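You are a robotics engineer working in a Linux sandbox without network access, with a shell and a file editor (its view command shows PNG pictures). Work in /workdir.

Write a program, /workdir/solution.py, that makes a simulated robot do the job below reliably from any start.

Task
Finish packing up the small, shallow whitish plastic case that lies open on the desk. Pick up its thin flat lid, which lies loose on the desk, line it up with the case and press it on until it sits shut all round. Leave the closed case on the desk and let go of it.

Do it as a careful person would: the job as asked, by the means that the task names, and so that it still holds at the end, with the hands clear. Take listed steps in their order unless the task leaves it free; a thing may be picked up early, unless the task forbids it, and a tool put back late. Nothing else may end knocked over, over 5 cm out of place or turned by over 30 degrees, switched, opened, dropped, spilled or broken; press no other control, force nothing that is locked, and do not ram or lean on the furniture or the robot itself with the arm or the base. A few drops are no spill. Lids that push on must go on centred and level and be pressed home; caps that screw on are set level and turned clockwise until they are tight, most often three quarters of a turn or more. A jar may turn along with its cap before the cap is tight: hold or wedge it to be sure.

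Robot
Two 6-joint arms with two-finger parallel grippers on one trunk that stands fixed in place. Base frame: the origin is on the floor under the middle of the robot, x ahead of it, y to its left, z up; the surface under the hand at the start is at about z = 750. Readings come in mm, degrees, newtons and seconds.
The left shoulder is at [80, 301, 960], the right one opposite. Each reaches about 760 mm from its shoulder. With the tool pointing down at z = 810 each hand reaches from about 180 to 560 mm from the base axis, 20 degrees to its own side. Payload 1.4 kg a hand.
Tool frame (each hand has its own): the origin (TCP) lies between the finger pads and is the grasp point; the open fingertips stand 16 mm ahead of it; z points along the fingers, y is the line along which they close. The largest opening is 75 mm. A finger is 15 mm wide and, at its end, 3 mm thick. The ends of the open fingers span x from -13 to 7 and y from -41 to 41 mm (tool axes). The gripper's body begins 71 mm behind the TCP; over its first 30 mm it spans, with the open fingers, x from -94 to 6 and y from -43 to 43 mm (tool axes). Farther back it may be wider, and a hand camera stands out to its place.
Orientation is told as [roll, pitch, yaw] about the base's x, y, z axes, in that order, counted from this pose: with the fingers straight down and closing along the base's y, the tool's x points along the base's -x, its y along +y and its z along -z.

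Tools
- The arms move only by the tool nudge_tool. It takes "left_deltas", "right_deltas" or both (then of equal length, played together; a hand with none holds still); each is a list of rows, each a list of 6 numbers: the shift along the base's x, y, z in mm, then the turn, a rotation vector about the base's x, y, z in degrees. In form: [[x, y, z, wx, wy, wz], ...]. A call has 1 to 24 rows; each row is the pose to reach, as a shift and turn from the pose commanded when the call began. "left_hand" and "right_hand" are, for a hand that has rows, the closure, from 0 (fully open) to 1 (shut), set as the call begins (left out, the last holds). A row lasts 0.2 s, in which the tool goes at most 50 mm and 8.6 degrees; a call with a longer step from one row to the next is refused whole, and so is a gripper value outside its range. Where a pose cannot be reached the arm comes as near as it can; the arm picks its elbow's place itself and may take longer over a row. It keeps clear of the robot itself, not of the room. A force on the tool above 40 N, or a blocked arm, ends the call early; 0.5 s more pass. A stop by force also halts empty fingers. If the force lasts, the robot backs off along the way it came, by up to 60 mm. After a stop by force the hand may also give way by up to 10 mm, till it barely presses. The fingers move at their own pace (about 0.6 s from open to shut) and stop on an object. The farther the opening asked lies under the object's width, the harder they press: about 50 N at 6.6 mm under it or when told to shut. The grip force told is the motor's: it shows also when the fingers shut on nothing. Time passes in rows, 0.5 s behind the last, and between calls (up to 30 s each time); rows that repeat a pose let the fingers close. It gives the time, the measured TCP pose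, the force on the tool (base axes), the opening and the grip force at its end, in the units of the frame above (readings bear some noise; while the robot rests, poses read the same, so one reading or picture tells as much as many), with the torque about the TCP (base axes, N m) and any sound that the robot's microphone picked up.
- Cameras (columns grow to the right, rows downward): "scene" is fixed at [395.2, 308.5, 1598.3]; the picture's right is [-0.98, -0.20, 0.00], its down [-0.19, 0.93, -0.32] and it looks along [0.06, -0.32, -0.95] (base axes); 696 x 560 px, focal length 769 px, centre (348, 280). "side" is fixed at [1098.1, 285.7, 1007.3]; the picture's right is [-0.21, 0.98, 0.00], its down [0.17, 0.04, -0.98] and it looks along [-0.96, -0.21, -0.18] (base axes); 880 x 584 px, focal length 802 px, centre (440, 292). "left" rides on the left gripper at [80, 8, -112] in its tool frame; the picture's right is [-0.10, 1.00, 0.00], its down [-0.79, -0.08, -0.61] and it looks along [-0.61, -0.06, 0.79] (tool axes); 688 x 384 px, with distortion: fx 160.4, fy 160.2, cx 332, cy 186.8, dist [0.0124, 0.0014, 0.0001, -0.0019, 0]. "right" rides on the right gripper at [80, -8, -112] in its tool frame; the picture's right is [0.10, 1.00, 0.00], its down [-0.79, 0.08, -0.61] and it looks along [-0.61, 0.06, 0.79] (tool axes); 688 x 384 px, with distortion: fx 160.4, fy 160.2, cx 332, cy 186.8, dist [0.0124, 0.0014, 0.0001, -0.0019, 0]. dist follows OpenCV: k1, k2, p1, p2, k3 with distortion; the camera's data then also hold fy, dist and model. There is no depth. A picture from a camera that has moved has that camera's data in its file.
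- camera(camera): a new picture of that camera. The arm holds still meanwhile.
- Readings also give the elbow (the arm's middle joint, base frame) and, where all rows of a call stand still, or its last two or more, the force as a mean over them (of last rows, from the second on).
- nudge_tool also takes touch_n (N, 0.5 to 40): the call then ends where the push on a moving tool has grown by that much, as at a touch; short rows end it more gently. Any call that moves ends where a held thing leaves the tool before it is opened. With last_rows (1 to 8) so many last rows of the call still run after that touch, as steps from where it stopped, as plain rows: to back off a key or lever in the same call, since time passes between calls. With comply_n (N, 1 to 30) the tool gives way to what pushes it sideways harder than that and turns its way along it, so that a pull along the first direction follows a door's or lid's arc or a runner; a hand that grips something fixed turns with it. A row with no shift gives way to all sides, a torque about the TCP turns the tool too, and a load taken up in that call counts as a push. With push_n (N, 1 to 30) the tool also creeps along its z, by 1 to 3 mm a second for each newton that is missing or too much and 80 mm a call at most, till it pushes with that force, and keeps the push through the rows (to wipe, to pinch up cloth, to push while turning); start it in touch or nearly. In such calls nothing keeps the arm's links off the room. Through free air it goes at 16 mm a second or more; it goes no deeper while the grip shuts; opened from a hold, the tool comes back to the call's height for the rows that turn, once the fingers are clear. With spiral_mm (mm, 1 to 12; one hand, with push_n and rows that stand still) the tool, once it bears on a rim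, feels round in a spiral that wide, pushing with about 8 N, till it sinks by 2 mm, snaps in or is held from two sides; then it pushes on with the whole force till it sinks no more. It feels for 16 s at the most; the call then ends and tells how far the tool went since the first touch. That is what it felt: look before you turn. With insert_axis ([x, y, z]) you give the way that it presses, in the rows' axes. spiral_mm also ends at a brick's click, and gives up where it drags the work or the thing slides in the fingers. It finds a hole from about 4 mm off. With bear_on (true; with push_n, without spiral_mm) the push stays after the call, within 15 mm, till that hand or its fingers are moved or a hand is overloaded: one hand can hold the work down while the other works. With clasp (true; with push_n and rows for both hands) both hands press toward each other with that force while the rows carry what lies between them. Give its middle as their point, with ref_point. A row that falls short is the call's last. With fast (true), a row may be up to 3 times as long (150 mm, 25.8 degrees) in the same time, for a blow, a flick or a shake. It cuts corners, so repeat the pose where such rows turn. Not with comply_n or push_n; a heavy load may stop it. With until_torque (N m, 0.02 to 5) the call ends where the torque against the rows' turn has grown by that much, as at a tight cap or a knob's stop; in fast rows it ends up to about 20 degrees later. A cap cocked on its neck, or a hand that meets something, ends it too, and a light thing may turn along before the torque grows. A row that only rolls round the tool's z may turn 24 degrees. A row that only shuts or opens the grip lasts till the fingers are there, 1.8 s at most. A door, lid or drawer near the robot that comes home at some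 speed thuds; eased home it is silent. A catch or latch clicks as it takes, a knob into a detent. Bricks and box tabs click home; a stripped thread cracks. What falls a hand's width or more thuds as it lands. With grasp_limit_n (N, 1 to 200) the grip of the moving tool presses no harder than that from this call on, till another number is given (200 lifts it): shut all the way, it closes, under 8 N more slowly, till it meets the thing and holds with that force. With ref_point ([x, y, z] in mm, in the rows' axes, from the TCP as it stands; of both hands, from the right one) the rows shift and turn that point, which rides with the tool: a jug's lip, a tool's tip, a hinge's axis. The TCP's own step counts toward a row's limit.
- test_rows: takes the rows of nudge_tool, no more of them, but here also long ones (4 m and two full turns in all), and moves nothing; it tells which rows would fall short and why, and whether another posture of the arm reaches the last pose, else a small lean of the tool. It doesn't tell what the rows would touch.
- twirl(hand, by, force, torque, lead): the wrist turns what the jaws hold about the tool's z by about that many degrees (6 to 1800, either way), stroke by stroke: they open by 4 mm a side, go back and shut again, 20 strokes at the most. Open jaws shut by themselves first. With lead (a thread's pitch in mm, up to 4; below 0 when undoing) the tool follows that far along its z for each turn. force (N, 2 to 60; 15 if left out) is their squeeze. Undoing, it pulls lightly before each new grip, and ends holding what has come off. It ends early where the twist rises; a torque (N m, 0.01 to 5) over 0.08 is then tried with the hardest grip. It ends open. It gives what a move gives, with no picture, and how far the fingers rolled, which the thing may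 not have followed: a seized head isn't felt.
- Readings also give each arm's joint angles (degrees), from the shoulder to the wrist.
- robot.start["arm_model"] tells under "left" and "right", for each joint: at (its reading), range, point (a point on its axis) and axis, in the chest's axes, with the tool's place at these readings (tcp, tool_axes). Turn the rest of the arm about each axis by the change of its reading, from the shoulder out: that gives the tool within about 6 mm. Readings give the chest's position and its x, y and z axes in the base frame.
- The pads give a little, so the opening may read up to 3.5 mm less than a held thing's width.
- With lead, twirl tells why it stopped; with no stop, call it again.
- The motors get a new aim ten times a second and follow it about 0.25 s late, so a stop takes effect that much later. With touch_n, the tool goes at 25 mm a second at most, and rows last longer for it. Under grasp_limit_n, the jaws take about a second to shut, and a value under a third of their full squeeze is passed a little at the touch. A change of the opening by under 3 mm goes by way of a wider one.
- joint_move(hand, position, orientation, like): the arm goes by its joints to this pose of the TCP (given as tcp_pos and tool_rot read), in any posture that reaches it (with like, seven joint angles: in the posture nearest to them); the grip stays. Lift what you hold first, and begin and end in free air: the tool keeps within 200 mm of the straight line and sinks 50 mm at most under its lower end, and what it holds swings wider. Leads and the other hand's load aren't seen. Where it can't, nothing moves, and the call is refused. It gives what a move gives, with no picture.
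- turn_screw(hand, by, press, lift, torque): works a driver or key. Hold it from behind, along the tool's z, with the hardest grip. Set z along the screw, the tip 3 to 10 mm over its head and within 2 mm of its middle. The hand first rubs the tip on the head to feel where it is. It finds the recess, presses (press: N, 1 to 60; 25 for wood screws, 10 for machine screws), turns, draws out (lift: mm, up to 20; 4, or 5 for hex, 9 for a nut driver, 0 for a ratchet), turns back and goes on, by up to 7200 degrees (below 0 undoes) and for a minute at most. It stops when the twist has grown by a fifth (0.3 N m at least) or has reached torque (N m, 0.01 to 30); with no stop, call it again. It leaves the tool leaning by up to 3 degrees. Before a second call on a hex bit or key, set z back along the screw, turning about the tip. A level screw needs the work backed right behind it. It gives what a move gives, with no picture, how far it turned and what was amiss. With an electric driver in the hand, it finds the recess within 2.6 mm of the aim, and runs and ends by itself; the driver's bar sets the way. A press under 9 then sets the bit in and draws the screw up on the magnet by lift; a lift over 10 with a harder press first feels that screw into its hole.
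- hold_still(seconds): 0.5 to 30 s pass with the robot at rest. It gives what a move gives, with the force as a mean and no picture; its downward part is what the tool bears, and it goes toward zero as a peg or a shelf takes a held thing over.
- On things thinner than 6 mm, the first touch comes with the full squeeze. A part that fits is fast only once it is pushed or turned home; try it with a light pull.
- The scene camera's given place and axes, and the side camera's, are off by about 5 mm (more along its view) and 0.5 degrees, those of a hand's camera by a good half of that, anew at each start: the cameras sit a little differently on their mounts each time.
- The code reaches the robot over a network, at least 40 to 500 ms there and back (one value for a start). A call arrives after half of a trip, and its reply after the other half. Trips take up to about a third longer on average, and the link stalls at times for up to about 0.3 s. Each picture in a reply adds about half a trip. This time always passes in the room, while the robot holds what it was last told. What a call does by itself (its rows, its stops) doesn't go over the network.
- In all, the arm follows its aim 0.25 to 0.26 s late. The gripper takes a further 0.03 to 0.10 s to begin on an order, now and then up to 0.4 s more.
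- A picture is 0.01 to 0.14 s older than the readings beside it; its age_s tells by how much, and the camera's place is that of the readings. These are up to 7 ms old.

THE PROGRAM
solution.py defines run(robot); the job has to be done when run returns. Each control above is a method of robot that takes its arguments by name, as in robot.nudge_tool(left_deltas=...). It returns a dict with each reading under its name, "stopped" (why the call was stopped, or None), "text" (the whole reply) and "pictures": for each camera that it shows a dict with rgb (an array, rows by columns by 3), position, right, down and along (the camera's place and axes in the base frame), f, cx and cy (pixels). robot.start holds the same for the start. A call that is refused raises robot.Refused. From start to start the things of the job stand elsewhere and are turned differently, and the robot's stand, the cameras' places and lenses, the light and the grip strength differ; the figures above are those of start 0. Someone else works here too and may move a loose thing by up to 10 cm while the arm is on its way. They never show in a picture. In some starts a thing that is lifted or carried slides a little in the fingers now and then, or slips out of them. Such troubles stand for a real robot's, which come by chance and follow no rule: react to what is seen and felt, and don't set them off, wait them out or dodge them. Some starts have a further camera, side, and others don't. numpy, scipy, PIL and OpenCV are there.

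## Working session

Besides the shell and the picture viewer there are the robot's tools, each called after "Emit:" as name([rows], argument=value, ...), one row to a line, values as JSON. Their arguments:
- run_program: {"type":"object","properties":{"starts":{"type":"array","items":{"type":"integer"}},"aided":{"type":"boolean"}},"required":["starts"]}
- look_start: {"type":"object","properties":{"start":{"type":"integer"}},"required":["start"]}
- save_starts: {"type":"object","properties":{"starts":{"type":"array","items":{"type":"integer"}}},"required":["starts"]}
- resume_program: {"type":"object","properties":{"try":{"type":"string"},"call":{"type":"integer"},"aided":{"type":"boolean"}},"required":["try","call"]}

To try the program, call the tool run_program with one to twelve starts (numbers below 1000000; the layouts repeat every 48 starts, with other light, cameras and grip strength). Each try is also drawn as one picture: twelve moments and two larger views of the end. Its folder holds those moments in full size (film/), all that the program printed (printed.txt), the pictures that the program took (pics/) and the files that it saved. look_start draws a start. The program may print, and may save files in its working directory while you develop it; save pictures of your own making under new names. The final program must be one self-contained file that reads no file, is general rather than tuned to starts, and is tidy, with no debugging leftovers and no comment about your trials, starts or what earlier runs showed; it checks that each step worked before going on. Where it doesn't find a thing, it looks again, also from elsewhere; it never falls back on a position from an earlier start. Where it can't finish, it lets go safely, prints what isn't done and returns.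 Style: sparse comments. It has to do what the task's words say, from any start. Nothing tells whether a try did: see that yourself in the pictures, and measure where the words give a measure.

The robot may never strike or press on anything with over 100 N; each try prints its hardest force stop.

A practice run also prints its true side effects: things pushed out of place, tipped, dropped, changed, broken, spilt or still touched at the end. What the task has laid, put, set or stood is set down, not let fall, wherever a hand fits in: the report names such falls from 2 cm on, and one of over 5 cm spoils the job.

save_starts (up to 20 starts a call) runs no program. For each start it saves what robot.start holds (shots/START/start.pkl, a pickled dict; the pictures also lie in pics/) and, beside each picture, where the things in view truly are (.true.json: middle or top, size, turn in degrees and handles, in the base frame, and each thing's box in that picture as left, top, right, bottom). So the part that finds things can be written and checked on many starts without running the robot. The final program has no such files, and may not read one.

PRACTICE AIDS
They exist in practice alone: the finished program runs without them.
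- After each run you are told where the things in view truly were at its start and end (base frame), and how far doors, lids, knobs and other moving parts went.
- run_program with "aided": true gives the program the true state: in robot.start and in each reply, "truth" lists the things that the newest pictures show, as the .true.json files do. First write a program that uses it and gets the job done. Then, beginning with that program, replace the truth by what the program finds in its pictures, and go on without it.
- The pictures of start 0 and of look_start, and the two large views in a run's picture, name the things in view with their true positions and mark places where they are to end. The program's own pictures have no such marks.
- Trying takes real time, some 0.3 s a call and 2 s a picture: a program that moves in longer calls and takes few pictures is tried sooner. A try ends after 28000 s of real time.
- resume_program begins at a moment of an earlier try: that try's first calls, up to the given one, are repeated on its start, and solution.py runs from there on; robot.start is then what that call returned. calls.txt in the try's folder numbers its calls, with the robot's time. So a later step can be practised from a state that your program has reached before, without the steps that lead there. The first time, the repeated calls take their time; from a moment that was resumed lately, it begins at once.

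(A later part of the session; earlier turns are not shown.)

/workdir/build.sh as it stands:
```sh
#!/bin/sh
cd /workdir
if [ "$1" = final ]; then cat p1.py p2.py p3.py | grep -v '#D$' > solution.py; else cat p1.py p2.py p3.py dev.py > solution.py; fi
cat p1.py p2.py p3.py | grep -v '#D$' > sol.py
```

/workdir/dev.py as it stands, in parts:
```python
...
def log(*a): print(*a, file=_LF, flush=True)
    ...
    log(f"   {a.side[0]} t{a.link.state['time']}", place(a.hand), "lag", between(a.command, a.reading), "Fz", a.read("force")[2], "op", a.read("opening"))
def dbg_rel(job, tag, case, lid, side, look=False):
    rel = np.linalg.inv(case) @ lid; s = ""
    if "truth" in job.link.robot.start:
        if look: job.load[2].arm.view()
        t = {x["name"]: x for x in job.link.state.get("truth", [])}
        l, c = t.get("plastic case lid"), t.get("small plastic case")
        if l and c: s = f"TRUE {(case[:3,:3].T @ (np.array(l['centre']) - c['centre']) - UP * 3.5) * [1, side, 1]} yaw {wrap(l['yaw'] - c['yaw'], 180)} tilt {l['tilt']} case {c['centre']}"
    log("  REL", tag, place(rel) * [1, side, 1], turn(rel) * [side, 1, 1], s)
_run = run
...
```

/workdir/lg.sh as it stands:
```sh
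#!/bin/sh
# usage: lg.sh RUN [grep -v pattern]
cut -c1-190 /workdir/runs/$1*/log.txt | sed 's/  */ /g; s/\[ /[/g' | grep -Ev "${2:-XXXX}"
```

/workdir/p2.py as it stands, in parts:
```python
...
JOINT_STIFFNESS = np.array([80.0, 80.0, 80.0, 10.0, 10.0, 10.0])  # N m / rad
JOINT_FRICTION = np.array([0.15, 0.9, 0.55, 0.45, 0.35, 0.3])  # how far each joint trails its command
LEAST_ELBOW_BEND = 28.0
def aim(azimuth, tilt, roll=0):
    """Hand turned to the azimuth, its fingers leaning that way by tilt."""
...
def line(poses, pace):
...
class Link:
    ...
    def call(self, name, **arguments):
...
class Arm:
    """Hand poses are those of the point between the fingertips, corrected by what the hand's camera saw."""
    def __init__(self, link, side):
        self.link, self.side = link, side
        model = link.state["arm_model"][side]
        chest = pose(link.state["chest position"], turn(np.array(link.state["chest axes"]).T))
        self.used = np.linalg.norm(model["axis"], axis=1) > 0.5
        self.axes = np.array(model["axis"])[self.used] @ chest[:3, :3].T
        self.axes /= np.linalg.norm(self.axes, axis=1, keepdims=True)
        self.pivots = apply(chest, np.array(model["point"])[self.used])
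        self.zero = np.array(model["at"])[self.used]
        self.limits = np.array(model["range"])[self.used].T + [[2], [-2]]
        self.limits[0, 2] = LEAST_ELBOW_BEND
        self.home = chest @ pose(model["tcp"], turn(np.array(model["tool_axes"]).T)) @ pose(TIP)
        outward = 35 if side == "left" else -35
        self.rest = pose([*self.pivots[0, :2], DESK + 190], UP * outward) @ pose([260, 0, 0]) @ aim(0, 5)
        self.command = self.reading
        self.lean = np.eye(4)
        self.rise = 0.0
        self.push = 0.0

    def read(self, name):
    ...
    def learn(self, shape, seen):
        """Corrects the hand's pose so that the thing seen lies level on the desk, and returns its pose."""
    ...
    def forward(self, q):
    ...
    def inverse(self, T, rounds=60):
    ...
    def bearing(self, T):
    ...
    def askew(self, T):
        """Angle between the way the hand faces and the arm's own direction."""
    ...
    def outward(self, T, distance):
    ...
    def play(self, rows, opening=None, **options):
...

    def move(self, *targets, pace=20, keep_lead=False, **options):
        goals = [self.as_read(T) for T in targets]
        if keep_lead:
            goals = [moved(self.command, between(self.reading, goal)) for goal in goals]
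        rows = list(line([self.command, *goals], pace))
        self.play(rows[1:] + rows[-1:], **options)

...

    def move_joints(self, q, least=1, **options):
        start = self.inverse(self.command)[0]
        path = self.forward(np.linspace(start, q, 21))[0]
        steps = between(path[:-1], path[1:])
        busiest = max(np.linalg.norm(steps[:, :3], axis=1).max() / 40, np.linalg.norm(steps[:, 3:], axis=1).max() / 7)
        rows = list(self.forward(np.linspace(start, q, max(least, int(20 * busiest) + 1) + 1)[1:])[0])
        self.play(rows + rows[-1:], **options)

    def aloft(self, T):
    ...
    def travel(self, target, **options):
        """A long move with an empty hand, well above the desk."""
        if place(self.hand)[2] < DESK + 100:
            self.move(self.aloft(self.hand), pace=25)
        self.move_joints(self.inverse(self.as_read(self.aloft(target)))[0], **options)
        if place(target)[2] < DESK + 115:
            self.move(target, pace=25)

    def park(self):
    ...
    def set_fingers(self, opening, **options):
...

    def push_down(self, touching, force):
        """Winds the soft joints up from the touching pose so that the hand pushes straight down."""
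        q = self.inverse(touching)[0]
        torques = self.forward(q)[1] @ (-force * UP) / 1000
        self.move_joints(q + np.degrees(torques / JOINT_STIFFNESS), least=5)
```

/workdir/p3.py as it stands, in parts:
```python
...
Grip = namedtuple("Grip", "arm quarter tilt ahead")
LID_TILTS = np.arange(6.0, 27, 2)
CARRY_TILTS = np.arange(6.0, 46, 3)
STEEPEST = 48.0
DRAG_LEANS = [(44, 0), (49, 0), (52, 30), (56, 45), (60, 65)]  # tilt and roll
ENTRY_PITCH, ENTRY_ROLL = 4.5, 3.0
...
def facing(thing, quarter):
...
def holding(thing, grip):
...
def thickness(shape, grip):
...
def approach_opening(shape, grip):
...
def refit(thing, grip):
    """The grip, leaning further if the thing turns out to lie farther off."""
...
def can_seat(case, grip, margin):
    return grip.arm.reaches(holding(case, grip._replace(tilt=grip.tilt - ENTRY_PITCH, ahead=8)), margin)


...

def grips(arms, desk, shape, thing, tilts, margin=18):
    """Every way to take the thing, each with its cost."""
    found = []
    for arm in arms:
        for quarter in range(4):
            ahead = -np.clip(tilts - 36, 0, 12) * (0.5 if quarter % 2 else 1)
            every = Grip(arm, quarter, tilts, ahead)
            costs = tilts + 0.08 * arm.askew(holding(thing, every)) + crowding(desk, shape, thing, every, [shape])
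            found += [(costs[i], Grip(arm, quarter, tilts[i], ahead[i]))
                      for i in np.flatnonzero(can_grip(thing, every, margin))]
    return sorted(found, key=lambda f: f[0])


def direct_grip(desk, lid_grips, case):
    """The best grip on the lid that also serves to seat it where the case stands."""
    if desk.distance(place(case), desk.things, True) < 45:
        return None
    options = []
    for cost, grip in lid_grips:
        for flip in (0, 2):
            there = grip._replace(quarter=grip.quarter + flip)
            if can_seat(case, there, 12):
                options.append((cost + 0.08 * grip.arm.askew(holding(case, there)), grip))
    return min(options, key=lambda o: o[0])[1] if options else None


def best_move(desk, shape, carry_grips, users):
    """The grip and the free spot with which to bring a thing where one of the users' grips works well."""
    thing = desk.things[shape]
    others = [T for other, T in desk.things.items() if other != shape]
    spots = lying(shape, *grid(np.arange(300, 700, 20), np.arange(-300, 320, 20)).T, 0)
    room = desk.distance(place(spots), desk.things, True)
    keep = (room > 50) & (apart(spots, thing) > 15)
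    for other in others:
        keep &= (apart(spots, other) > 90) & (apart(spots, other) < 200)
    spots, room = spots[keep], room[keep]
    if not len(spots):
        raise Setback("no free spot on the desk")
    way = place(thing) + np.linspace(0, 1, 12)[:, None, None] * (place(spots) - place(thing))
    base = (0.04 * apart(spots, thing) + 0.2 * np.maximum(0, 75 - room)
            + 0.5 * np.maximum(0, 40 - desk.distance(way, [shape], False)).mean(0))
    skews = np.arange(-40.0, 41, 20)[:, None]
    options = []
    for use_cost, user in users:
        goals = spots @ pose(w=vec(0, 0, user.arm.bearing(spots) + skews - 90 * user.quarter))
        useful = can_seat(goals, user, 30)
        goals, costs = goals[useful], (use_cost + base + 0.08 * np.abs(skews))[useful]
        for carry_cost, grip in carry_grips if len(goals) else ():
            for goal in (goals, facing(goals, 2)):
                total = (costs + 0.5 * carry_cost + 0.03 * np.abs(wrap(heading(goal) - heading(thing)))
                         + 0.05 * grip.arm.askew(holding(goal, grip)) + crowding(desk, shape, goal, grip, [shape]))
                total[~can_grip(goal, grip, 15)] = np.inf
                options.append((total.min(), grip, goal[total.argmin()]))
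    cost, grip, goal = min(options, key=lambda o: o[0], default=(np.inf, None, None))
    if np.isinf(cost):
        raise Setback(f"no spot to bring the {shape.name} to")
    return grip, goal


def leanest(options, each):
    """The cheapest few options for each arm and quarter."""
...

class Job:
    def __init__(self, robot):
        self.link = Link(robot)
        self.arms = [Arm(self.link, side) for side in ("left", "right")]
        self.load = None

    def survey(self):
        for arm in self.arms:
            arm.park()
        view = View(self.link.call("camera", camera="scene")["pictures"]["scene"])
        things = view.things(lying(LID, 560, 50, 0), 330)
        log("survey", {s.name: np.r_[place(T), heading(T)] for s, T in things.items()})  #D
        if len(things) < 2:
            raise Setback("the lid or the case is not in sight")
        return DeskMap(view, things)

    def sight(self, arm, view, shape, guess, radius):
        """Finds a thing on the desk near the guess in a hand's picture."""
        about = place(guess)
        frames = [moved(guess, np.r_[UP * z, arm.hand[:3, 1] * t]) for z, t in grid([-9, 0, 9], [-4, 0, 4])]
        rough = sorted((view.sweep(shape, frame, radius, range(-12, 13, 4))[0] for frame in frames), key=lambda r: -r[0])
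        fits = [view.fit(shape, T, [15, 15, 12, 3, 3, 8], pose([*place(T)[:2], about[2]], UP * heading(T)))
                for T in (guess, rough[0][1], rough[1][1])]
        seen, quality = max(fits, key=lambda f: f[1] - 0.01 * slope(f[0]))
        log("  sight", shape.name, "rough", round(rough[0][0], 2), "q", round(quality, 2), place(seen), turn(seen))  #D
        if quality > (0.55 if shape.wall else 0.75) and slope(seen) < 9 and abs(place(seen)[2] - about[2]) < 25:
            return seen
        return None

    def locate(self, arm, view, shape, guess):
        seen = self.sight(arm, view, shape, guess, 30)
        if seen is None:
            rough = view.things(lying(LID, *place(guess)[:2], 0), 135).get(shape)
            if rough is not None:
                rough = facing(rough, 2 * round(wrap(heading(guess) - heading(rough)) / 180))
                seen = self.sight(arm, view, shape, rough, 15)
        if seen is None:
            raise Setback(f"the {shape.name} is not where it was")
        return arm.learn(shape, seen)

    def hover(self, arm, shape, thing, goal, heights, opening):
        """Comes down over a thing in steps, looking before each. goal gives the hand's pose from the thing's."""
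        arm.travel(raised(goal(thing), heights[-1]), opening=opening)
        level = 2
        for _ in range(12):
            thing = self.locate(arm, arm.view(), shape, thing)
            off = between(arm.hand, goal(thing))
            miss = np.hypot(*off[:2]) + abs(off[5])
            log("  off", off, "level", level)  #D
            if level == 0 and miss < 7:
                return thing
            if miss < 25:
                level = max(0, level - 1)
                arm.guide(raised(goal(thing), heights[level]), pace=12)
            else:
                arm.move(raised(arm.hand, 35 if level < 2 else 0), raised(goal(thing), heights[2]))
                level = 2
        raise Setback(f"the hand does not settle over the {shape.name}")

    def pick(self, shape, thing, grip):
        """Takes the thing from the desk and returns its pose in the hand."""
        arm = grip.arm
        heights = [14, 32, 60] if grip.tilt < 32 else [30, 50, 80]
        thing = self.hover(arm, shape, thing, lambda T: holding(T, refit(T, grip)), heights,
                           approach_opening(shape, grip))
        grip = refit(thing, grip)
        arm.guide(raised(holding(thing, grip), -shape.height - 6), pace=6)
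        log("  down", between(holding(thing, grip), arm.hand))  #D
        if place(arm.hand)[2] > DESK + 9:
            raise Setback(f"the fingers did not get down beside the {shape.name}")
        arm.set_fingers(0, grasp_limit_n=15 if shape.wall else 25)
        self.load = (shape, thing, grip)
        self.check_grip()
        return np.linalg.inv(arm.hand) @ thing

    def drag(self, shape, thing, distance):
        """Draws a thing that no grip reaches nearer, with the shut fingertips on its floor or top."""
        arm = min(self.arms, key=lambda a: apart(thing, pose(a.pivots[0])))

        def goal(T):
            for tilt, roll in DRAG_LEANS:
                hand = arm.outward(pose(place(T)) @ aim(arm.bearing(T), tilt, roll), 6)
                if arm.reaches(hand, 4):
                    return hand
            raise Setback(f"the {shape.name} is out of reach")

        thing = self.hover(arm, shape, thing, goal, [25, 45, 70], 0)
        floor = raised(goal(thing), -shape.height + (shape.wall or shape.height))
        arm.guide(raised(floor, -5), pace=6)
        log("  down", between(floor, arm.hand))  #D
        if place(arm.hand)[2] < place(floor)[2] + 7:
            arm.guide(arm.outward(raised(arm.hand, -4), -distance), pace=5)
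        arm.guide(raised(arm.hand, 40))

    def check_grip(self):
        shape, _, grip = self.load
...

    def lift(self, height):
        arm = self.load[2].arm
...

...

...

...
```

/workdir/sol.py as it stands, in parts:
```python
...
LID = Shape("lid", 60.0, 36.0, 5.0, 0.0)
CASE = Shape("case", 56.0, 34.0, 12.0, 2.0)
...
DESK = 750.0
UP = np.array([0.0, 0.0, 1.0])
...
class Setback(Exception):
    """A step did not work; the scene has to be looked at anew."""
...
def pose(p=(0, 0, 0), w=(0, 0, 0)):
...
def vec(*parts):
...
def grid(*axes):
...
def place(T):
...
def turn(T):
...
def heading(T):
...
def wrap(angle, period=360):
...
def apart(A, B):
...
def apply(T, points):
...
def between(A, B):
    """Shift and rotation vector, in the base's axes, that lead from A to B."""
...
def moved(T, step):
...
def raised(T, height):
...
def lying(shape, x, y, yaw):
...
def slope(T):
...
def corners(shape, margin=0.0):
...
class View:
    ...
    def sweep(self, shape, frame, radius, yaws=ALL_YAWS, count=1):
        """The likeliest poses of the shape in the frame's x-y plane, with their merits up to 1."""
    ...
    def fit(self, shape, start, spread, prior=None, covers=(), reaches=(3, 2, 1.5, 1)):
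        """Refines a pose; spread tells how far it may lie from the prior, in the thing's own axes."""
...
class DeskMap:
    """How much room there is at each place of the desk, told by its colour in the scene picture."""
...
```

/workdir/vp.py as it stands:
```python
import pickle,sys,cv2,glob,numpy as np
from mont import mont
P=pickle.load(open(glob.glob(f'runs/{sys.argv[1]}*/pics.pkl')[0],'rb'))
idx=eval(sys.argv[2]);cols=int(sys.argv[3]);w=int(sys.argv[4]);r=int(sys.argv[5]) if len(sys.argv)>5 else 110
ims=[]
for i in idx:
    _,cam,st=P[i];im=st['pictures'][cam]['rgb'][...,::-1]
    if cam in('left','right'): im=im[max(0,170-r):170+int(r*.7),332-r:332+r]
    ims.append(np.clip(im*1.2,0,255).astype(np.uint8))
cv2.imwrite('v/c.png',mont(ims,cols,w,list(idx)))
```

Emit:
run_program(starts=[25,36], aided=true)

```text
start 25: the program ran to its end; ended at 124 s after 65 calls; force stops 0; side effects: none; picture: runs/020_start25/film.png
truly, at the start (base frame, mm): small plastic case middle [513.0, 47.0, 756.0], turned 156.0 degrees; plastic case lid middle [474.0, -49.0, 752.0], turned -135.0 degrees; pen middle [573.0, -219.0, 755.0], turned -65.0 degrees; stubby screwdriver middle [629.0, -148.0, 766.0], turned -25.0 degrees
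truly, at the end (base frame, mm): small plastic case middle [373.0, -32.0, 756.0], turned -179.0 degrees; plastic case lid middle [373.0, -32.0, 763.0], turned -179.0 degrees; stubby screwdriver middle [629.0, -148.0, 766.0], turned -25.0 degrees; pen middle [573.0, -219.0, 755.0], turned -65.0 degrees; right control key middle [709.0, -276.0, 775.0], slid to -0.0 (shut 0.0, open 4.0); menu key middle [723.0, -258.0, 775.0], slid to -0.0 (shut 0.0, open 4.0); function key middle [738.0, -239.0, 775.0], slid to -0.0 (shut 0.0, open 4.0); right alt key middle [752.0, -220.0, 775.0], slid to -0.0 (shut 0.0, open 4.0); right shift key middle [732.0, -277.0, 776.0], slid to -0.0 (shut 0.0, open 4.0); slash key middle [754.0, -249.0, 775.0], slid to -0.0 (shut 0.0, open 4.0); full stop key middle [766.0, -234.0, 775.0], slid to -0.0 (shut 0.0, open 4.0); space key middle [796.0, -164.0, 775.0], slid to -0.0 (shut 0.0, open 4.0); comma key middle [778.0, -219.0, 775.0], slid to -0.0 (shut 0.0, open 4.0); m key middle [789.0, -204.0, 775.0], slid to -0.0 (shut 0.0, open 4.0)
truly, parts that move: kitchen scale tare button slides from 0 (shut) to 2 (open) mm: -0 at the start, -0 to -0 on the way, -0 at the end; dock power button slides from 0 (shut) to 2 (open) mm: -0 at the start, -0 to -0 on the way, -0 at the end; dock copy button slides from 0 (shut) to 2 (open) mm: -0 at the start, -0 to -0 on the way, -0 at the end; space key slides from 0 (shut) to 4 (open) mm: -0 at the start, -0 to -0 on the way, -0 at the end; right alt key slides from 0 (shut) to 4 (open) mm: -0 at the start, -0 to -0 on the way, -0 at the end; left alt key slides from 0 (shut) to 4 (open) mm: -0 at the start, -0 to -0 on the way, -0 at the end; function key slides from 0 (shut) to 4 (open) mm: -0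 at the start, -0 to -0 on the way, -0 at the end; system key slides from 0 (shut) to 4 (open) mm: -0 at the start, -0 to -0 on the way, -0 at the end

start 36: the program ran to its end; ended at 132 s after 65 calls; force stops 0; side effects: card box tipped; card box was pushed out of place; picture: runs/020_start36/film.png
truly, at the start (base frame, mm): small plastic case middle [519.0, 107.0, 756.0], turned -165.0 degrees; plastic case lid middle [509.0, -85.0, 752.0], turned -135.0 degrees; pen middle [608.0, -255.0, 755.0], turned -65.0 degrees; stubby screwdriver middle [665.0, -184.0, 766.0], turned -25.0 degrees; right control key middle [744.0, -312.0, 775.0], slid to -0.0 (shut 0.0, open 4.0); menu key middle [759.0, -293.0, 775.0], slid to -0.0 (shut 0.0, open 4.0); computer mouse middle [686.0, -431.0, 769.0], turned -129.0 degrees
truly, at the end (base frame, mm): small plastic case middle [401.0, -62.0, 767.0], turned -130.0 degrees; plastic case lid middle [445.0, -62.0, 752.0], turned -139.0 degrees; stubby screwdriver middle [665.0, -184.0, 766.0], turned -25.0 degrees; pen middle [608.0, -255.0, 755.0], turned -65.0 degrees; menu key middle [759.0, -293.0, 775.0], slid to -0.0 (shut 0.0, open 4.0); right control key middle [744.0, -312.0, 775.0], slid to -0.0 (shut 0.0, open 4.0); function key middle [773.0, -274.0, 775.0], slid to -0.0 (shut 0.0, open 4.0); right alt key middle [788.0, -255.0, 775.0], slid to -0.0 (shut 0.0, open 4.0); right shift key middle [768.0, -312.0, 776.0], slid to -0.0 (shut 0.0, open 4.0); space key middle [832.0, -199.0, 775.0], slid to -0.0 (shut 0.0, open 4.0); slash key middle [790.0, -284.0, 775.0], slid to -0.0 (shut 0.0, open 4.0); full stop key middle [801.0, -269.0, 775.0], slid to -0.0 (shut 0.0, open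 4.0); comma key middle [813.0, -254.0, 775.0], slid to -0.0 (shut 0.0, open 4.0)
truly, parts that move: right control key slides from 0 (shut) to 4 (open) mm: -0 at the start, -0 to -0 on the way, -0 at the end; menu key slides from 0 (shut) to 4 (open) mm: -0 at the start, -0 to -0 on the way, -0 at the end; dock power button slides from 0 (shut) to 2 (open) mm: -0 at the start, -0 to -0 on the way, -0 at the end; dock copy button slides from 0 (shut) to 2 (open) mm: -0 at the start, -0 to -0 on the way, -0 at the end; system key slides from 0 (shut) to 4 (open) mm: -0 at the start, -0 to -0 on the way, -0 at the end; left control key slides from 0 (shut) to 4 (open) mm: -0 at the start, -0 to -0 on the way, -0 at the end; left alt key slides from 0 (shut) to 4 (open) mm: -0 at the start, -0 to -0 on the way, -0 at the end; space key slides from 0 (shut) to 4 (open) mm: -0 at the start, -0 to -0 on the way, -0 at the end
```

```bash
cd /workdir && for s in 25 36; do ./lg.sh 020_start$s 'XX' | grep -E 'TR|grip|direct|reloc|!!' | cut -c1-150; done
```

```text
relocate left (2, np.float64(15.0), np.float64(-0.0)) [380. -40. 762.] 179.12418837496335
grip (0, np.float64(7.0), np.float64(-0.0))
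TR land hand [4.6 4.3 0. ] [4.1 2.8 5.5] yaw 0.0 tilt 1 [382.0, -26.0, 756.0]
TR open hand [4.7 4.6 -4.3] [4.1 2.8 5.5] yaw 0.0 tilt 0 [382.0, -26.0, 756.0]
TR low hand [-1.2 0.6 -4.5] [3.1 1.9 5.5] yaw 0.0 tilt 0 [382.0, -26.0, 756.0]
TR sweep+ hand [-2.1 8.2 -5.3] [3.1 1.9 5.5] yaw 0.0 tilt 0 [382.0, -26.0, 756.0]
TR sweep- hand [-3.1 -9.3 -5.1] [4. -1.2 4.5] yaw 0.0 tilt 2 [382.0, -29.0, 756.0]
TR behind hand [43.6 -2.6 -5.3] [3. -1.1 4.5] yaw 0.0 tilt 2 [382.0, -30.0, 756.0]
TR pulled hand [23.5 -4. -4.1] [0. 0. 5.5] yaw 0.0 tilt 0 [373.0, -32.0, 756.0]
TR over hand [-5. -2.9 20.4] [-1. 0. 5.5] yaw 0.0 tilt 0 [373.0, -32.0, 756.0]
TR touch hand [-5.8 -4.3 1.7] [-1. 0. 4.5] yaw 0.0 tilt 0 [373.0, -32.0, 756.0]
TR press8 hand [-5.8 -4.9 1.1] [-1. 0. 4.5] yaw 0.0 tilt 0 [373.0, -32.0, 756.0]
 !! ['heard: snap']
TR press15 hand [-6.1 -4.8 -0.5] [0. 0. 3.5] yaw 0.0 tilt 0 [373.0, -32.0, 756.0]
TR press22 hand [-6.7 -4.8 -1.1] [0. 0. 3.5] yaw 0.0 tilt 0 [373.0, -32.0, 756.0]
TR end hand [-6. -4.2 31.9] [0. 0. 3.5] yaw 0.0 tilt 0 [373.0, -32.0, 756.0]
relocate left (3, np.float64(9.0), np.float64(-0.0)) [420. -40. 762.] 35.83010012285446
grip (0, np.float64(8.0), np.float64(-0.0))
TR land hand [4.7 4.4 -0.8] [5.1 3.7 5.5] yaw 0.0 tilt 1 [425.0, -37.0, 756.0]
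TR open hand [4.5 2.7 -2.7] [4.1 -2.9 6.5] yaw -7.0 tilt 62 [429.0, -43.0, 765.0]
TR low hand [-2.3 -0.6 -5. ] [6.6 -9.6 -0.5] yaw -10.0 tilt 112 [425.0, -46.0, 767.0]
TR sweep+ hand [-2.2 9.6 -3.6] [5.8 -9.1 -0.5] yaw -9.0 tilt 106 [422.0, -41.0, 767.0]
TR sweep- hand [-2.6 -9.1 -8. ] [5.8 -17.7 -4.5] yaw -9.0 tilt 136 [422.0, -41.0, 767.0]
TR behind hand [42.9 -2.5 -5.3] [5.7 -29.9 -18.5] yaw -5.0 tilt 180 [422.0, -40.0, 767.0]
TR pulled hand [22.7 -2.6 -4.3] [11.3 -28.9 -18.5] yaw -5.0 tilt 180 [418.0, -44.0, 767.0]
TR over hand [-6. -3.5 21.9] [34.4 -25.8 -18.5] yaw -8.0 tilt 180 [401.0, -60.0, 767.0]
TR touch hand [-5.1 1.4 -6. ] [35.6 -24.2 -18.5] yaw -10.0 tilt 180 [401.0, -62.0, 767.0]
TR press8 hand [-10.9 0.8 -13.2] [35.8 -25.6 -18.5] yaw -9.0 tilt 180 [401.0, -62.0, 767.0]
TR press15 hand [-11.5 0.5 -14.5] [35.8 -25.6 -18.5] yaw -9.0 tilt 180 [401.0, -62.0, 767.0]
TR press22 hand [-11.7 0.3 -15.2] [35.8 -25.6 -18.5] yaw -9.0 tilt 180 [401.0, -62.0, 767.0]
TR end hand [-11. -0.1 17.1] [35.8 -25.6 -18.5] yaw -9.0 tilt 180 [401.0, -62.0, 767.0]
```

```bash
cd /workdir
ls runs/018_start29/film runs/018_start29/pics runs/008*/film; python3 -c "
import cv2,glob
for f in sorted(glob.glob('runs/018_start29/film/*'))[:3]: print(f,cv2.imread(f).shape)"; python3 vp.py 018_start29 "[1]" 1 700 120
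```

```text
runs/008_start11/film:
00_0s.png
01_6s.png
02_13s.png
03_13s.png
04_19s.png
05_25s.png
06_31s.png
07_37s.png
08_43s.png
09_43s.png
10_49s.png
11_52s.png

runs/008_start29/film:
00_0s.png
01_5s.png
02_5s.png
03_10s.png
04_10s.png
05_16s.png
06_16s.png
07_22s.png
08_22s.png
09_22s.png
10_22s.png
11_23s.png

runs/018_start29/film:
00_0s.png
01_5s.png
02_22s.png
03_28s.png
04_40s.png
05_52s.png
06_64s.png
07_75s.png
08_87s.png
09_93s.png
10_105s.png
11_116s.png

runs/018_start29/pics:
000_left.json
000_left.png
000_right.json
000_right.png
000_scene.json
000_scene.png
000_side.json
000_side.png
004_scene.json
004_scene.png
008_left.json
008_left.png
runs/018_start29/film/00_0s.png (400, 640, 3)
runs/018_start29/film/01_5s.png (400, 640, 3)
runs/018_start29/film/02_22s.png (400, 640, 3)
```

View /workdir/runs/020_start36/film.png

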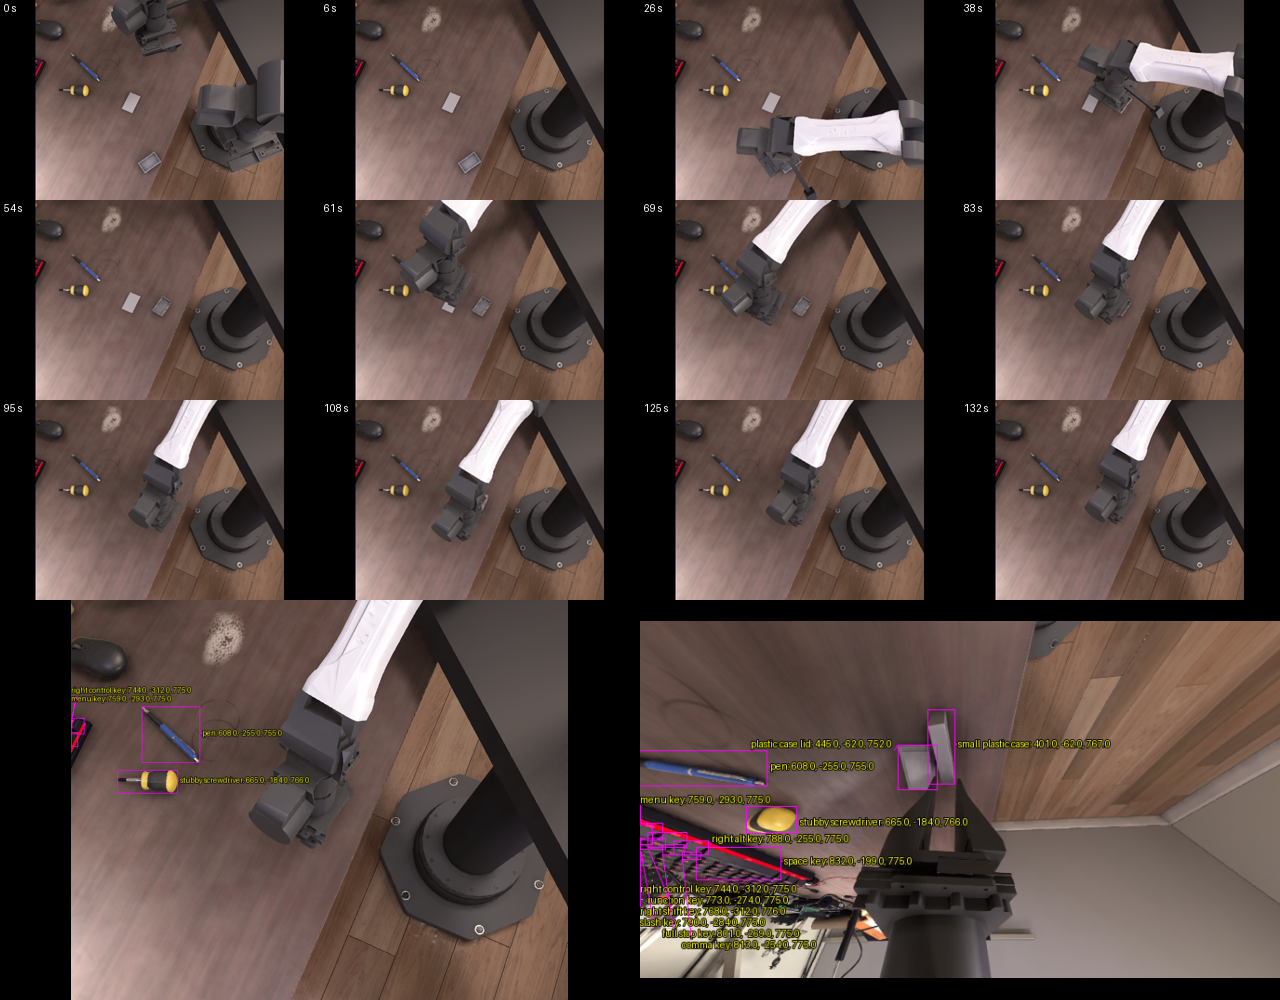

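```bash
cd /workdir && python3 - <<'E'
s=open('p2.py').read()
s=s.replace("[0.15, 0.9, 0.55, 0.45, 0.35, 0.3]","[0.12, 0.75, 0.35, 0.35, 0.3, 0.3]")
s=s.replace("        self.push = 0.0\n","")
i=s.index("    def move(");j=s.index("    def move_joints")
s=s[:i]+'''    def move(self, *targets):
        rows = list(line([self.command, *map(self.as_read, targets)], 25))
        self.play(rows[1:] + rows[-1:])

    def guide(self, *targets, pace=8, push=0.0):
        """An exact move: the command leads each joint by its friction, and by enough to push straight down."""
        q = self.inverse(line([self.reading, *map(self.as_read, targets)], pace))[0]
        lead = self.inverse(self.command)[0] - q[0]
        rows = []
        for at, step in zip(q[1:], np.diff(q, axis=0)):
            lead = np.clip(np.clip(lead, -JOINT_FRICTION, JOINT_FRICTION) + 6 * step, -JOINT_FRICTION, JOINT_FRICTION)
            rows.append(self.forward(at + lead + self.windup(at, push))[0])
        self.play(rows + rows[-1:])

    def touch_down(self, target):
        """Lowers the hand until something holds it up, and tells how far above the target that is."""
        for depth in (6, 12, 18):
            self.guide(raised(target, -depth), pace=5)
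            height = place(self.hand)[2] - place(target)[2]
            if height > 3 - depth:
                break
        return height

    def windup(self, q, force):
        return np.degrees(self.forward(q)[1] @ (-force * UP) / 1000 / JOINT_STIFFNESS)

    def push_down(self, touching, force):
        q = self.inverse(touching)[0]
        self.move_joints(q + self.windup(q, force), least=5)

'''+s[j:]
s=s[:s.index("\n    def push_down(self, touching, force):\n        \"\"\"Winds")]
s=s.replace("self.move(self.aloft(self.hand), pace=25)","self.move(self.aloft(self.hand))").replace("self.move(target, pace=25)","self.move(target)")
open('p2.py','w').write(s)

s=open('p3.py').read()
s=s.replace("[(44, 0), (49, 0), (52, 30), (56, 45), (60, 65)]","[(44, 0), (49, 0), (52, 30), (56, 45), (60, 65), (61, 90)]")
s=s.replace("def grips(arms, desk, shape, thing, tilts, margin=18):","def grips(arms, desk, shape, thing, tilts, margin):")
s=s.replace("def direct_grip(desk, lid_grips, case):","def direct_grip(desk, lid_grips, case, margin):").replace("can_seat(case, there, 12)","can_seat(case, there, margin)")
s=s.replace('''def best_move(desk, shape, carry_grips, users):''','''def best_move(desk, shape, carry_grips, users, anchors):''')
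s=s.replace('''    others = [T for other, T in desk.things.items() if other != shape]
''','''    other = desk.things[LID if shape == CASE else CASE]
''')
s=s.replace('''    keep = (room > 50) & (apart(spots, thing) > 15)
    for other in others:
        keep &= (apart(spots, other) > 90) & (apart(spots, other) < 200)
    spots, room = spots[keep], room[keep]
    if not len(spots):
        raise Setback("no free spot on the desk")
''','''    keep = (room > 50) & (apart(spots, thing) > 15) & (apart(spots, other) > 90)
    for anchor in anchors:
        keep &= apart(spots, anchor) < FARTHEST_CARRY
    spots, room = spots[keep], room[keep]
    if not len(spots):
        return None
''')
s=s.replace('''    base = (0.04 * apart(spots, thing) + 0.2 * np.maximum(0, 75 - room)''','''    base = (0.04 * apart(spots, thing) + 0.02 * apart(spots, other) + 0.2 * np.maximum(0, 75 - room)''')
s=s.replace('''    if np.isinf(cost):
        raise Setback(f"no spot to bring the {shape.name} to")
    return grip, goal''','''    log("  cost", shape.name, round(cost, 1))  #D
    return None if np.isinf(cost) else (grip, goal)''')
s=s.replace("STEEPEST = 48.0","STEEPEST = 48.0\nFARTHEST_CARRY = 240.0")
i=s.index("class Job:")
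s=s[:i]+'''class Job:
    def __init__(self, robot):
        self.link = Link(robot)
        self.arms = [Arm(self.link, side) for side in ("left", "right")]
        self.load = None
        self.case_origin = None
        self.margin = 15.0

    def survey(self):
        for arm in self.arms:
            arm.park()
        view = View(self.link.call("camera", camera="scene")["pictures"]["scene"])
        things = view.things(lying(LID, 560, 50, 0), 330)
        log("survey", {s.name: np.r_[place(T), heading(T)] for s, T in things.items()})  #D
        return view, things

    def sight(self, arm, view, shape, guess, radius):
        """Finds a thing on the desk near the guess in a hand's picture."""
        about = place(guess)
        frames = [moved(guess, np.r_[UP * z, arm.hand[:3, 1] * t]) for z, t in grid([-9, 0, 9], [-4, 0, 4])]
        rough = sorted((view.sweep(shape, frame, radius, range(-12, 13, 4))[0] for frame in frames), key=lambda r: -r[0])
        fits = [view.fit(shape, T, [15, 15, 12, 3, 3, 8], pose([*place(T)[:2], about[2]], UP * heading(T)))
                for T in (guess, rough[0][1], rough[1][1])]
        seen, quality = max(fits, key=lambda f: f[1] - 0.01 * slope(f[0]))
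        log("  sight", shape.name, "rough", round(rough[0][0], 2), "q", round(quality, 2), place(seen), turn(seen))  #D
        if quality > 0.7 and slope(seen) < 9 and abs(place(seen)[2] - about[2]) < 25:
            return seen
        return None

    def locate(self, arm, view, shape, guess):
        seen = self.sight(arm, view, shape, guess, 30)
        if seen is None:
            rough = view.things(lying(LID, *place(guess)[:2], 0), 135).get(shape)
            if rough is not None:
                rough = facing(rough, 2 * round(wrap(heading(guess) - heading(rough)) / 180))
                seen = self.sight(arm, view, shape, rough, 15)
        return None if seen is None else arm.learn(shape, seen)

    def hover(self, arm, shape, thing, goal, heights, opening):
        """Comes down over a thing in steps, looking before each. goal gives the hand's pose from the thing's."""
        expected = thing
        arm.travel(raised(goal(thing), heights[-1]), opening=opening)
        level = 2
        for _ in range(10):
            thing = self.locate(arm, arm.view(), shape, thing)
            if thing is None or apart(thing, expected) > 40:
                raise Setback(f"the {shape.name} is not where it was")
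            off = between(arm.hand, goal(thing))
            miss = np.hypot(*off[:2]) + abs(off[5])
            log("  off", off, "level", level)  #D
            if level == 0 and miss < 7:
                return thing
            if miss < 25:
                level = max(0, level - 1)
            arm.guide(raised(goal(thing), heights[level]), pace=12)
        raise Setback(f"the hand does not settle over the {shape.name}")

    def pick(self, shape, thing, grip):
        """Takes the thing from the desk and returns its pose in the hand."""
        arm = grip.arm
        heights = [14, 32, 60] if grip.tilt < 32 else [30, 50, 80]
        thing = self.hover(arm, shape, thing, lambda T: holding(T, refit(T, grip)), heights,
                           approach_opening(shape, grip))
        grip = refit(thing, grip)
        height = arm.touch_down(raised(holding(thing, grip), -shape.height))
        log("  down", between(holding(thing, grip), arm.hand), "tilt", grip.tilt)  #D
        if height > 9:
            raise Setback(f"the fingers did not get down beside the {shape.name}")
        arm.set_fingers(0, grasp_limit_n=15 if shape.wall else 25)
        self.load = (shape, thing, grip)
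        self.check_grip()
        held = np.linalg.inv(arm.hand) @ thing
        self.carry(raised(arm.hand, 24), pace=8)
        return held

    def drag(self, shape, thing):
        """Draws a thing that no grip reaches nearer, with the shut fingertips on its floor or top."""
        arm = min(self.arms, key=lambda a: apart(thing, pose(a.pivots[0])))

        def goal(T):
            for tilt, roll in DRAG_LEANS:
                hand = arm.outward(pose(place(T)) @ aim(arm.bearing(T), tilt, roll), 6)
                if arm.reaches(hand, 3):
                    log("  lean", tilt, roll)  #D
                    return hand
            raise Setback(f"the {shape.name} is out of reach")

        thing = self.hover(arm, shape, thing, goal, [25, 45, 70], 0)
        floor = raised(goal(thing), shape.wall - shape.height if shape.wall else 0)
        height = arm.touch_down(floor)
        log("  down", between(floor, arm.hand))  #D
        if height < 8:
            arm.guide(arm.outward(raised(arm.hand, -3), -DRAG_LENGTH), pace=5)
        arm.guide(raised(arm.hand, 40))

    def check_grip(self):
        shape, _, grip = self.load
        if not -4 < grip.arm.read("opening") - thickness(shape, grip) < (12 if shape.wall else 1.5):
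            raise Setback(f"the {shape.name} is not properly in the fingers")

    def carry(self, target, pace=16):
        self.load[2].arm.guide(target, pace=pace)
        self.check_grip()

    def release(self):
        shape, _, grip = self.load
        grip.arm.set_fingers(approach_opening(shape, grip))
        self.load = None
        grip.arm.guide(raised(grip.arm.hand, 40))

    def set_down(self, goal):
        shape, _, grip = self.load
        hand = raised(holding(goal, grip), -shape.height)
        self.carry(raised(hand, 26))
        self.carry(raised(hand, 12), pace=8)
        grip.arm.touch_down(hand)
        self.release()

    def lid_in_hand(self, view, held):
        """The lid's pose in the hand, seen anew since it may slide there."""
        hand = self.load[2].arm.hand
        before = hand @ held
        frames = [moved(before, np.r_[UP * z, hand[:3, 1] * t]) for z, t in grid([-4, 0, 4], range(-20, 21, 5))]
        _, rough = max((view.sweep(LID, frame, 14, [0])[0] for frame in frames), key=lambda r: r[0])
        spread = [2, 2, 2, 1.5, 1.5, 1.5]
        seen, quality = view.fit(LID, before, spread)
        other, other_quality = view.fit(LID, rough, spread)
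        if other_quality > quality + 0.05:
            seen, quality = other, other_quality
        log("  held q", round(quality, 2), round(other_quality, 2), between(before, seen))  #D
        if quality < 0.6:
            raise Setback("the lid does not show clearly in the fingers")
        return np.linalg.inv(hand) @ seen

    def covers(self, held):
        """Outlines of the lid and of the fingers, which hide the case."""
        arm = self.load[2].arm
        y = arm.read("opening") / 2
        fingers = [vec([0, 0, 0, 0, -30], [y, y + 4, y + 22, y, y], [2, 2, -55, -55, -20]) * [1, s, 1] for s in (1, -1)]
        return [apply(arm.hand @ held, corners(LID))] + [apply(arm.hand, finger) for finger in fingers]

    def seat(self, held, case, way, side):
        """One try at leading the lid in, low corner first, and pressing it home. Returns the lid's and case's poses.

        way and side (1 or -1) tell toward which corner of the case the lid slides."""
        _, _, grip = self.load
        arm = grip.arm

        def hand_for(short, aside, height, lean=1.0):
            angles = lean * np.array([-side * ENTRY_ROLL, way * ENTRY_PITCH, 0])
            lid = facing(case, grip.quarter) @ pose([-way * short, -side * aside, height], angles)
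            return facing(lid, -grip.quarter) @ np.linalg.inv(held)

        def lid_offset():
            return place(np.linalg.inv(facing(case, grip.quarter)) @ arm.hand @ held) * [-way, -side, 1]

        for _ in range(3):
            self.carry(hand_for(9 * way, 60, 30))
            view, before = arm.view(), case
            held = self.lid_in_hand(view, held)
            case = self.locate(arm, view, CASE, case)
            if case is None:
                return held, before
            if not arm.reaches(hand_for(0, 0, 5, lean=0), 3):
                raise Setback("the case is out of reach for this grip on the lid")
            if apart(case, before) < 25:
                break
        if not arm.reaches(hand_for(-12, 0, 5), 3):
            return held, case
        spread = [2, 0.7] if grip.quarter % 2 else [0.7, 2]
        for short, aside, height in ((6, 24, 24), (4, 9, 17), (3, 3, 12)):
            self.carry(hand_for(short, aside, height), pace=8)
            view = arm.view()
            held = self.lid_in_hand(view, held)
            seen, quality = view.fit(CASE, case, [*spread, 0.7, 0.3, 0.3, 0.7], covers=self.covers(held),
                                     reaches=(4, 2, 1))
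            log("  case q", round(quality, 2), between(case, seen))  #D
            if quality > 0.45:
                case = arm.learn(CASE, seen)
            elif aside > 20:
                return held, case
            dbg_rel(self, "hover", facing(case, grip.quarter), facing(arm.hand @ held, grip.quarter), way, side)  #D
        arm.guide(hand_for(2.5, 1, 5), pace=3)
        dbg_rel(self, "land", facing(case, grip.quarter), facing(arm.hand @ held, grip.quarter), way, side, True)  #D
        short, aside, _ = lid_offset()
        if not (-1 < short < 7 and -1.3 < aside < 3.5):
            return held, case
        for along, across in ((13, 0), (4, 11)):
            arm.guide(pose(facing(case, grip.quarter)[:3, :2] @ [way * along, side * across]) @ arm.hand, pace=2, push=3)
            dbg_rel(self, "slid", facing(case, grip.quarter), facing(arm.hand @ held, grip.quarter), way, side, True)  #D
            if lid_offset()[2] < 0:
                return held, case
        short, aside, height = lid_offset()
        arm.guide(hand_for(short - 3, aside - 3, height - 3, lean=0), pace=1.5, push=3)
        dbg_rel(self, "level", facing(case, grip.quarter), facing(arm.hand @ held, grip.quarter), way, side, True)  #D
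        case = pose([*(place(arm.hand @ held) - place(case))[:2], 0]) @ case
        touching = arm.reading
        try:
            for force in (15, 25, 2):
                arm.push_down(touching, force)
        except Setback:
            self.check_grip()
        log("SNAP", self.link.snapped, way, side, grip[1:])  #D
        return held, case

    def close(self, lid, case, grip):
        held = self.pick(LID, lid, grip)
        arm = grip.arm
        case = min((case, facing(case, 2)), key=lambda T: arm.askew(holding(T, grip)))
        side = -np.sign(place(np.linalg.inv(facing(case, grip.quarter)) @ lid)[1]) or 1
        flip = (-1) ** int(place(lid)[0] * 10)  #D
        for way, turn_over in ((-1, 1), (1, -1), (1, 1), (-1, -1)) * 2:
            way *= flip  #D
            held, case = self.seat(held, case, way, side * turn_over)
            if self.link.snapped:
                return self.release()
            self.carry(raised(arm.hand, max(0, place(case)[2] + 24 - place(arm.hand @ held)[2])), pace=8)
        raise Setback("the lid did not snap in")

    def bring(self, desk, shape, users, anchors):
        """Moves a thing to where one of the users' grips can work with it. Tells whether there was a way."""
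        thing = desk.things[shape]
        carry_grips = grips(self.arms, desk, shape, thing, CARRY_TILTS, self.margin)
        if not carry_grips:
            log("drag", shape.name)  #D
            self.drag(shape, thing)
            return True
        plan = best_move(desk, shape, leanest(carry_grips, 1), users, anchors)
        if plan:
            log("relocate", shape.name, plan[0].arm.side, np.array(plan[0][1:]), place(plan[1]), heading(plan[1]))  #D
            self.pick(shape, thing, plan[0])
            self.set_down(plan[1])
        return bool(plan)

    def step(self, view, things):
        if len(things) < 2:
            raise Setback("the lid or the case is not in sight")
        desk = DeskMap(view, things)
        lid, case = things[LID], things[CASE]
        if self.case_origin is None:
            self.case_origin = case
        lid_grips = grips(self.arms, desk, LID, lid, LID_TILTS, self.margin)
        grip = direct_grip(desk, lid_grips, case, self.margin)
        if grip:
            log("direct", grip.arm.side, np.array(grip[1:]))  #D
            self.close(lid, case, grip)
        elif not self.bring(desk, CASE, leanest(lid_grips, 2), [case, self.case_origin]):
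            arm = min(self.arms, key=lambda a: apart(case, pose(a.pivots[0])))
            if not self.bring(desk, LID, [(0, Grip(arm, 0, 10, 0))], []):
                raise Setback("there is no place to work at")

    def recover(self):
        """Puts back what the hand still holds and opens it."""
        self.margin = min(self.margin + 5, 30)
        if self.load is None:
            return
        shape, origin, grip = self.load
        try:
            self.carry(raised(grip.arm.hand, max(0, DESK + 30 - place(grip.arm.hand)[2])), pace=8)
            self.set_down(origin)
        except Setback:
            if self.load:
                self.release()


def run(robot):
    job = Job(robot)
    for _ in range(8):
        try:
            view, things = job.survey()
            if job.link.snapped and CASE not in things:
                print("The case is shut.")
                return
            job.link.snapped = False
            job.step(view, things)
        except Setback as setback:
            print(f"Setback: {setback}.")
            log("SETBACK", setback)  #D
            job.recover()
    for arm in job.arms:
        arm.park()
    print("Not done: the lid is not pressed onto the case.")
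'''
s=s.replace("FARTHEST_CARRY = 240.0","FARTHEST_CARRY = 240.0\nDRAG_LENGTH = 45.0")
s=s.replace("grip._replace(tilt=grip.tilt - ENTRY_PITCH, ahead=8)","grip._replace(ahead=8)")
open('p3.py','w').write(s)
s=open('dev.py').read()
s=s.replace("def dbg_rel(job, tag, case, lid, side, look=False):","def dbg_rel(job, tag, case, lid, way, side, look=False):").replace("* [1, side, 1]} yaw","* [-way, -side, 1]} yaw").replace("place(rel) * [1, side, 1], turn(rel) * [side, 1, 1]","place(rel) * [-way, -side, 1], turn(rel) * [-side, way, 1]")
open('dev.py','w').write(s)
E
./build.sh dev
cat > t3.py <<'E'
import pickle,json,sys,time,types
import sol
from sol import *
np.set_printoptions(precision=0,suppress=True,linewidth=200)
for s in eval(sys.argv[1]):
    d=pickle.load(open(f'shots/{s}/start.pkl','rb'));v=View(d['pictures']['scene'])
    job=Job(types.SimpleNamespace(start=d));t0=time.time()
    things=v.things(lying(LID,560,50,0),330)
    if len(things)<2: print(s,'missing');continue
    desk=DeskMap(v,dict(things));o=[f'{s} {place(things[LID])[:2]}{place(things[CASE])[:2]}'];cur={}
    def mk(view,th):
        import copy
        n=copy.copy(desk);n.bare=desk.bare.copy();n.things=th
        for sh,T in desk.things.items():
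            n.bare|=(np.abs(apply(np.linalg.inv(T),n.cells)[...,:2])<[44,32]).all(-1)&desk.desk
        return n
    sol.DeskMap=mk
    def g(grip): return f'{grip.arm.side[0]}{"wl"[grip.quarter%2]}{grip.tilt:.0f}'
    def pick(shape,thing,grip): cur.update(shape=shape,grip=grip,thing=thing)
    def set_down(goal): things[cur['shape']]=goal;o.append(f"{cur['shape'].name} {g(cur['grip'])}>{place(goal)[:2]} t{wrap(heading(goal)-heading(cur['thing'])):.0f} a{cur['grip'].arm.askew(holding(goal,cur['grip'])):.0f}")
    def drag(shape,thing):
        arm=min(job.arms,key=lambda a: apart(thing,pose(a.pivots[0])));things[shape]=arm.outward(thing,-40);o.append('drag')
    def close(lid,case,grip): cur['done']=1;o.append(f"CLOSE {g(grip)} a{min(grip.arm.askew(holding(T,grip)) for T in (case,facing(case,2))):.0f}")
    job.pick,job.set_down,job.drag,job.close=pick,set_down,drag,close
    try:
        for _ in range(6):
            job.step(v,things)
            if 'done' in cur:break
    except Setback as e:o.append(str(e))
    print(' | '.join(o),f'{time.time()-t0:.0f}s',flush=True)
E
python3 t3.py "range(38)"
```

```text
0 [520.  -9.][590. 227.] | CLOSE ll22 a27 4s
1 [431. -85.][677.  23.] | drag | case lw42>[520.  80.] t-26 a51 | CLOSE ll16 a40 7s
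2 [474. -55.][658. 142.] | case ll36>[560. 120.] t-5 a0 | CLOSE ll20 a0 6s
3 [481. -56.][617.  36.] | case ll36>[400.   0.] t-1 a7 | CLOSE rw6 a0 5s
4 missing
5 missing
6 [471. -50.][586. 168.] | case lw21>[400.  20.] t36 a43 | CLOSE rw6 a40 7s
7 [478. -43.][724.  58.] | drag | case ll45>[520. 120.] t4 a0 | CLOSE ll18 a0 7s
8 [485.  23.][615. 116.] | case ll30>[500. 120.] t-22 a0 | CLOSE ll10 a0 6s
9 missing
10 [542. -48.][630. -21.] | case rl42>[ 540. -140.] t-87 a50 | CLOSE rw20 a40 5s
11 [474. -53.][545. -64.] | CLOSE rw20 a19 3s
12 [438.  -8.][605.  -3.] | case lw36>[480.  80.] t47 a50 | CLOSE ll6 a40 6s
13 [505. -89.][660. -64.] | case rw42>[ 500. -180.] t-15 a20 | CLOSE rw8 a20 5s
14 [507.  -4.][548. 195.] | case ll6>[500. 100.] t51 a0 | CLOSE ll18 a0 6s
15 [509. -14.][637.  30.] | case lw39>[ 480. -100.] t25 a29 | CLOSE rw16 a40 5s
16 [471. -46.][657.  36.] | case lw42>[520.  60.] t60 a71 | CLOSE ll18 a20 6s
17 [510. -23.][619.  49.] | case ll36>[540.  80.] t-10 a0 | CLOSE ll22 a0 5s
18 [468. -42.][657.  68.] | drag | case lw39>[500.  60.] t1 a50 | CLOSE ll16 a40 7s
19 [438. -75.][592. 162.] | CLOSE ll22 a15 3s
20 [ 474. -120.][680. -74.] | drag | case rw39>[480. -20.] t-11 a0 | CLOSE rw12 a0 7s
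21 [480.  31.][612. 277.] | case lw21>[520. 180.] t28 a50 | CLOSE ll8 a40 5s
22 [429. -14.][460. 219.] | case ll6>[480. 140.] t17 a0 | CLOSE ll6 a0 7s
23 [432. -88.][551. 110.] | case ll15>[400.   0.] t-22 a7 | CLOSE rw6 a0 7s
24 [516. -12.][690. 139.] | case ll45>[560. 120.] t-30 a0 | CLOSE ll20 a0 6s
25 [473. -48.][513.  49.] | case lw15>[380. -40.] t44 a66 | CLOSE rw6 a20 8s
26 [504. -16.][731.  96.] | drag | drag | case ll39>[580. 200.] t-18 a0 | CLOSE ll20 a0 8s
27 missing
28 [515. -84.][553.  92.] | case lw18>[440. -20.] t-27 a14 | CLOSE rl8 a0 6s
29 [513.  -9.][740.  68.] | drag | drag | case ll39>[540.  80.] t-10 a0 | CLOSE ll20 a0 8s
30 [515. -77.][700.  92.] | drag | drag | there is no place to work at 8s
31 [544. -47.][748. 175.] | drag | lid rw21>[360. -80.] t43 a52 | lid lw6>[380. -60.] t43 a0 | lid lw6>[360. -80.] t-3 a0 | lid lw6>[380. -60.] t3 a0 | lid lw6>[360. -80.] t-3 a0 21s
32 [469. -47.][624.   0.] | case ll42>[400.  20.] t-34 a7 | CLOSE rw6 a0 6s
33 [469. -51.][555. 132.] | case lw15>[380. -20.] t-32 a54 | CLOSE rw6 a40 7s
34 [518. -14.][725.  38.] | drag | drag | case ll42>[560. 120.] t70 a40 | CLOSE ll22 a40 8s
35 [476.  22.][606. 136.] | case lw27>[540. 240.] t-42 a70 | CLOSE ll10 a20 6s
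36 [508. -90.][517. 101.] | case ll9>[440. -20.] t21 a14 | CLOSE rw8 a0 7s
37 [437. -89.][528. -18.] | CLOSE rw22 a41 4s
```

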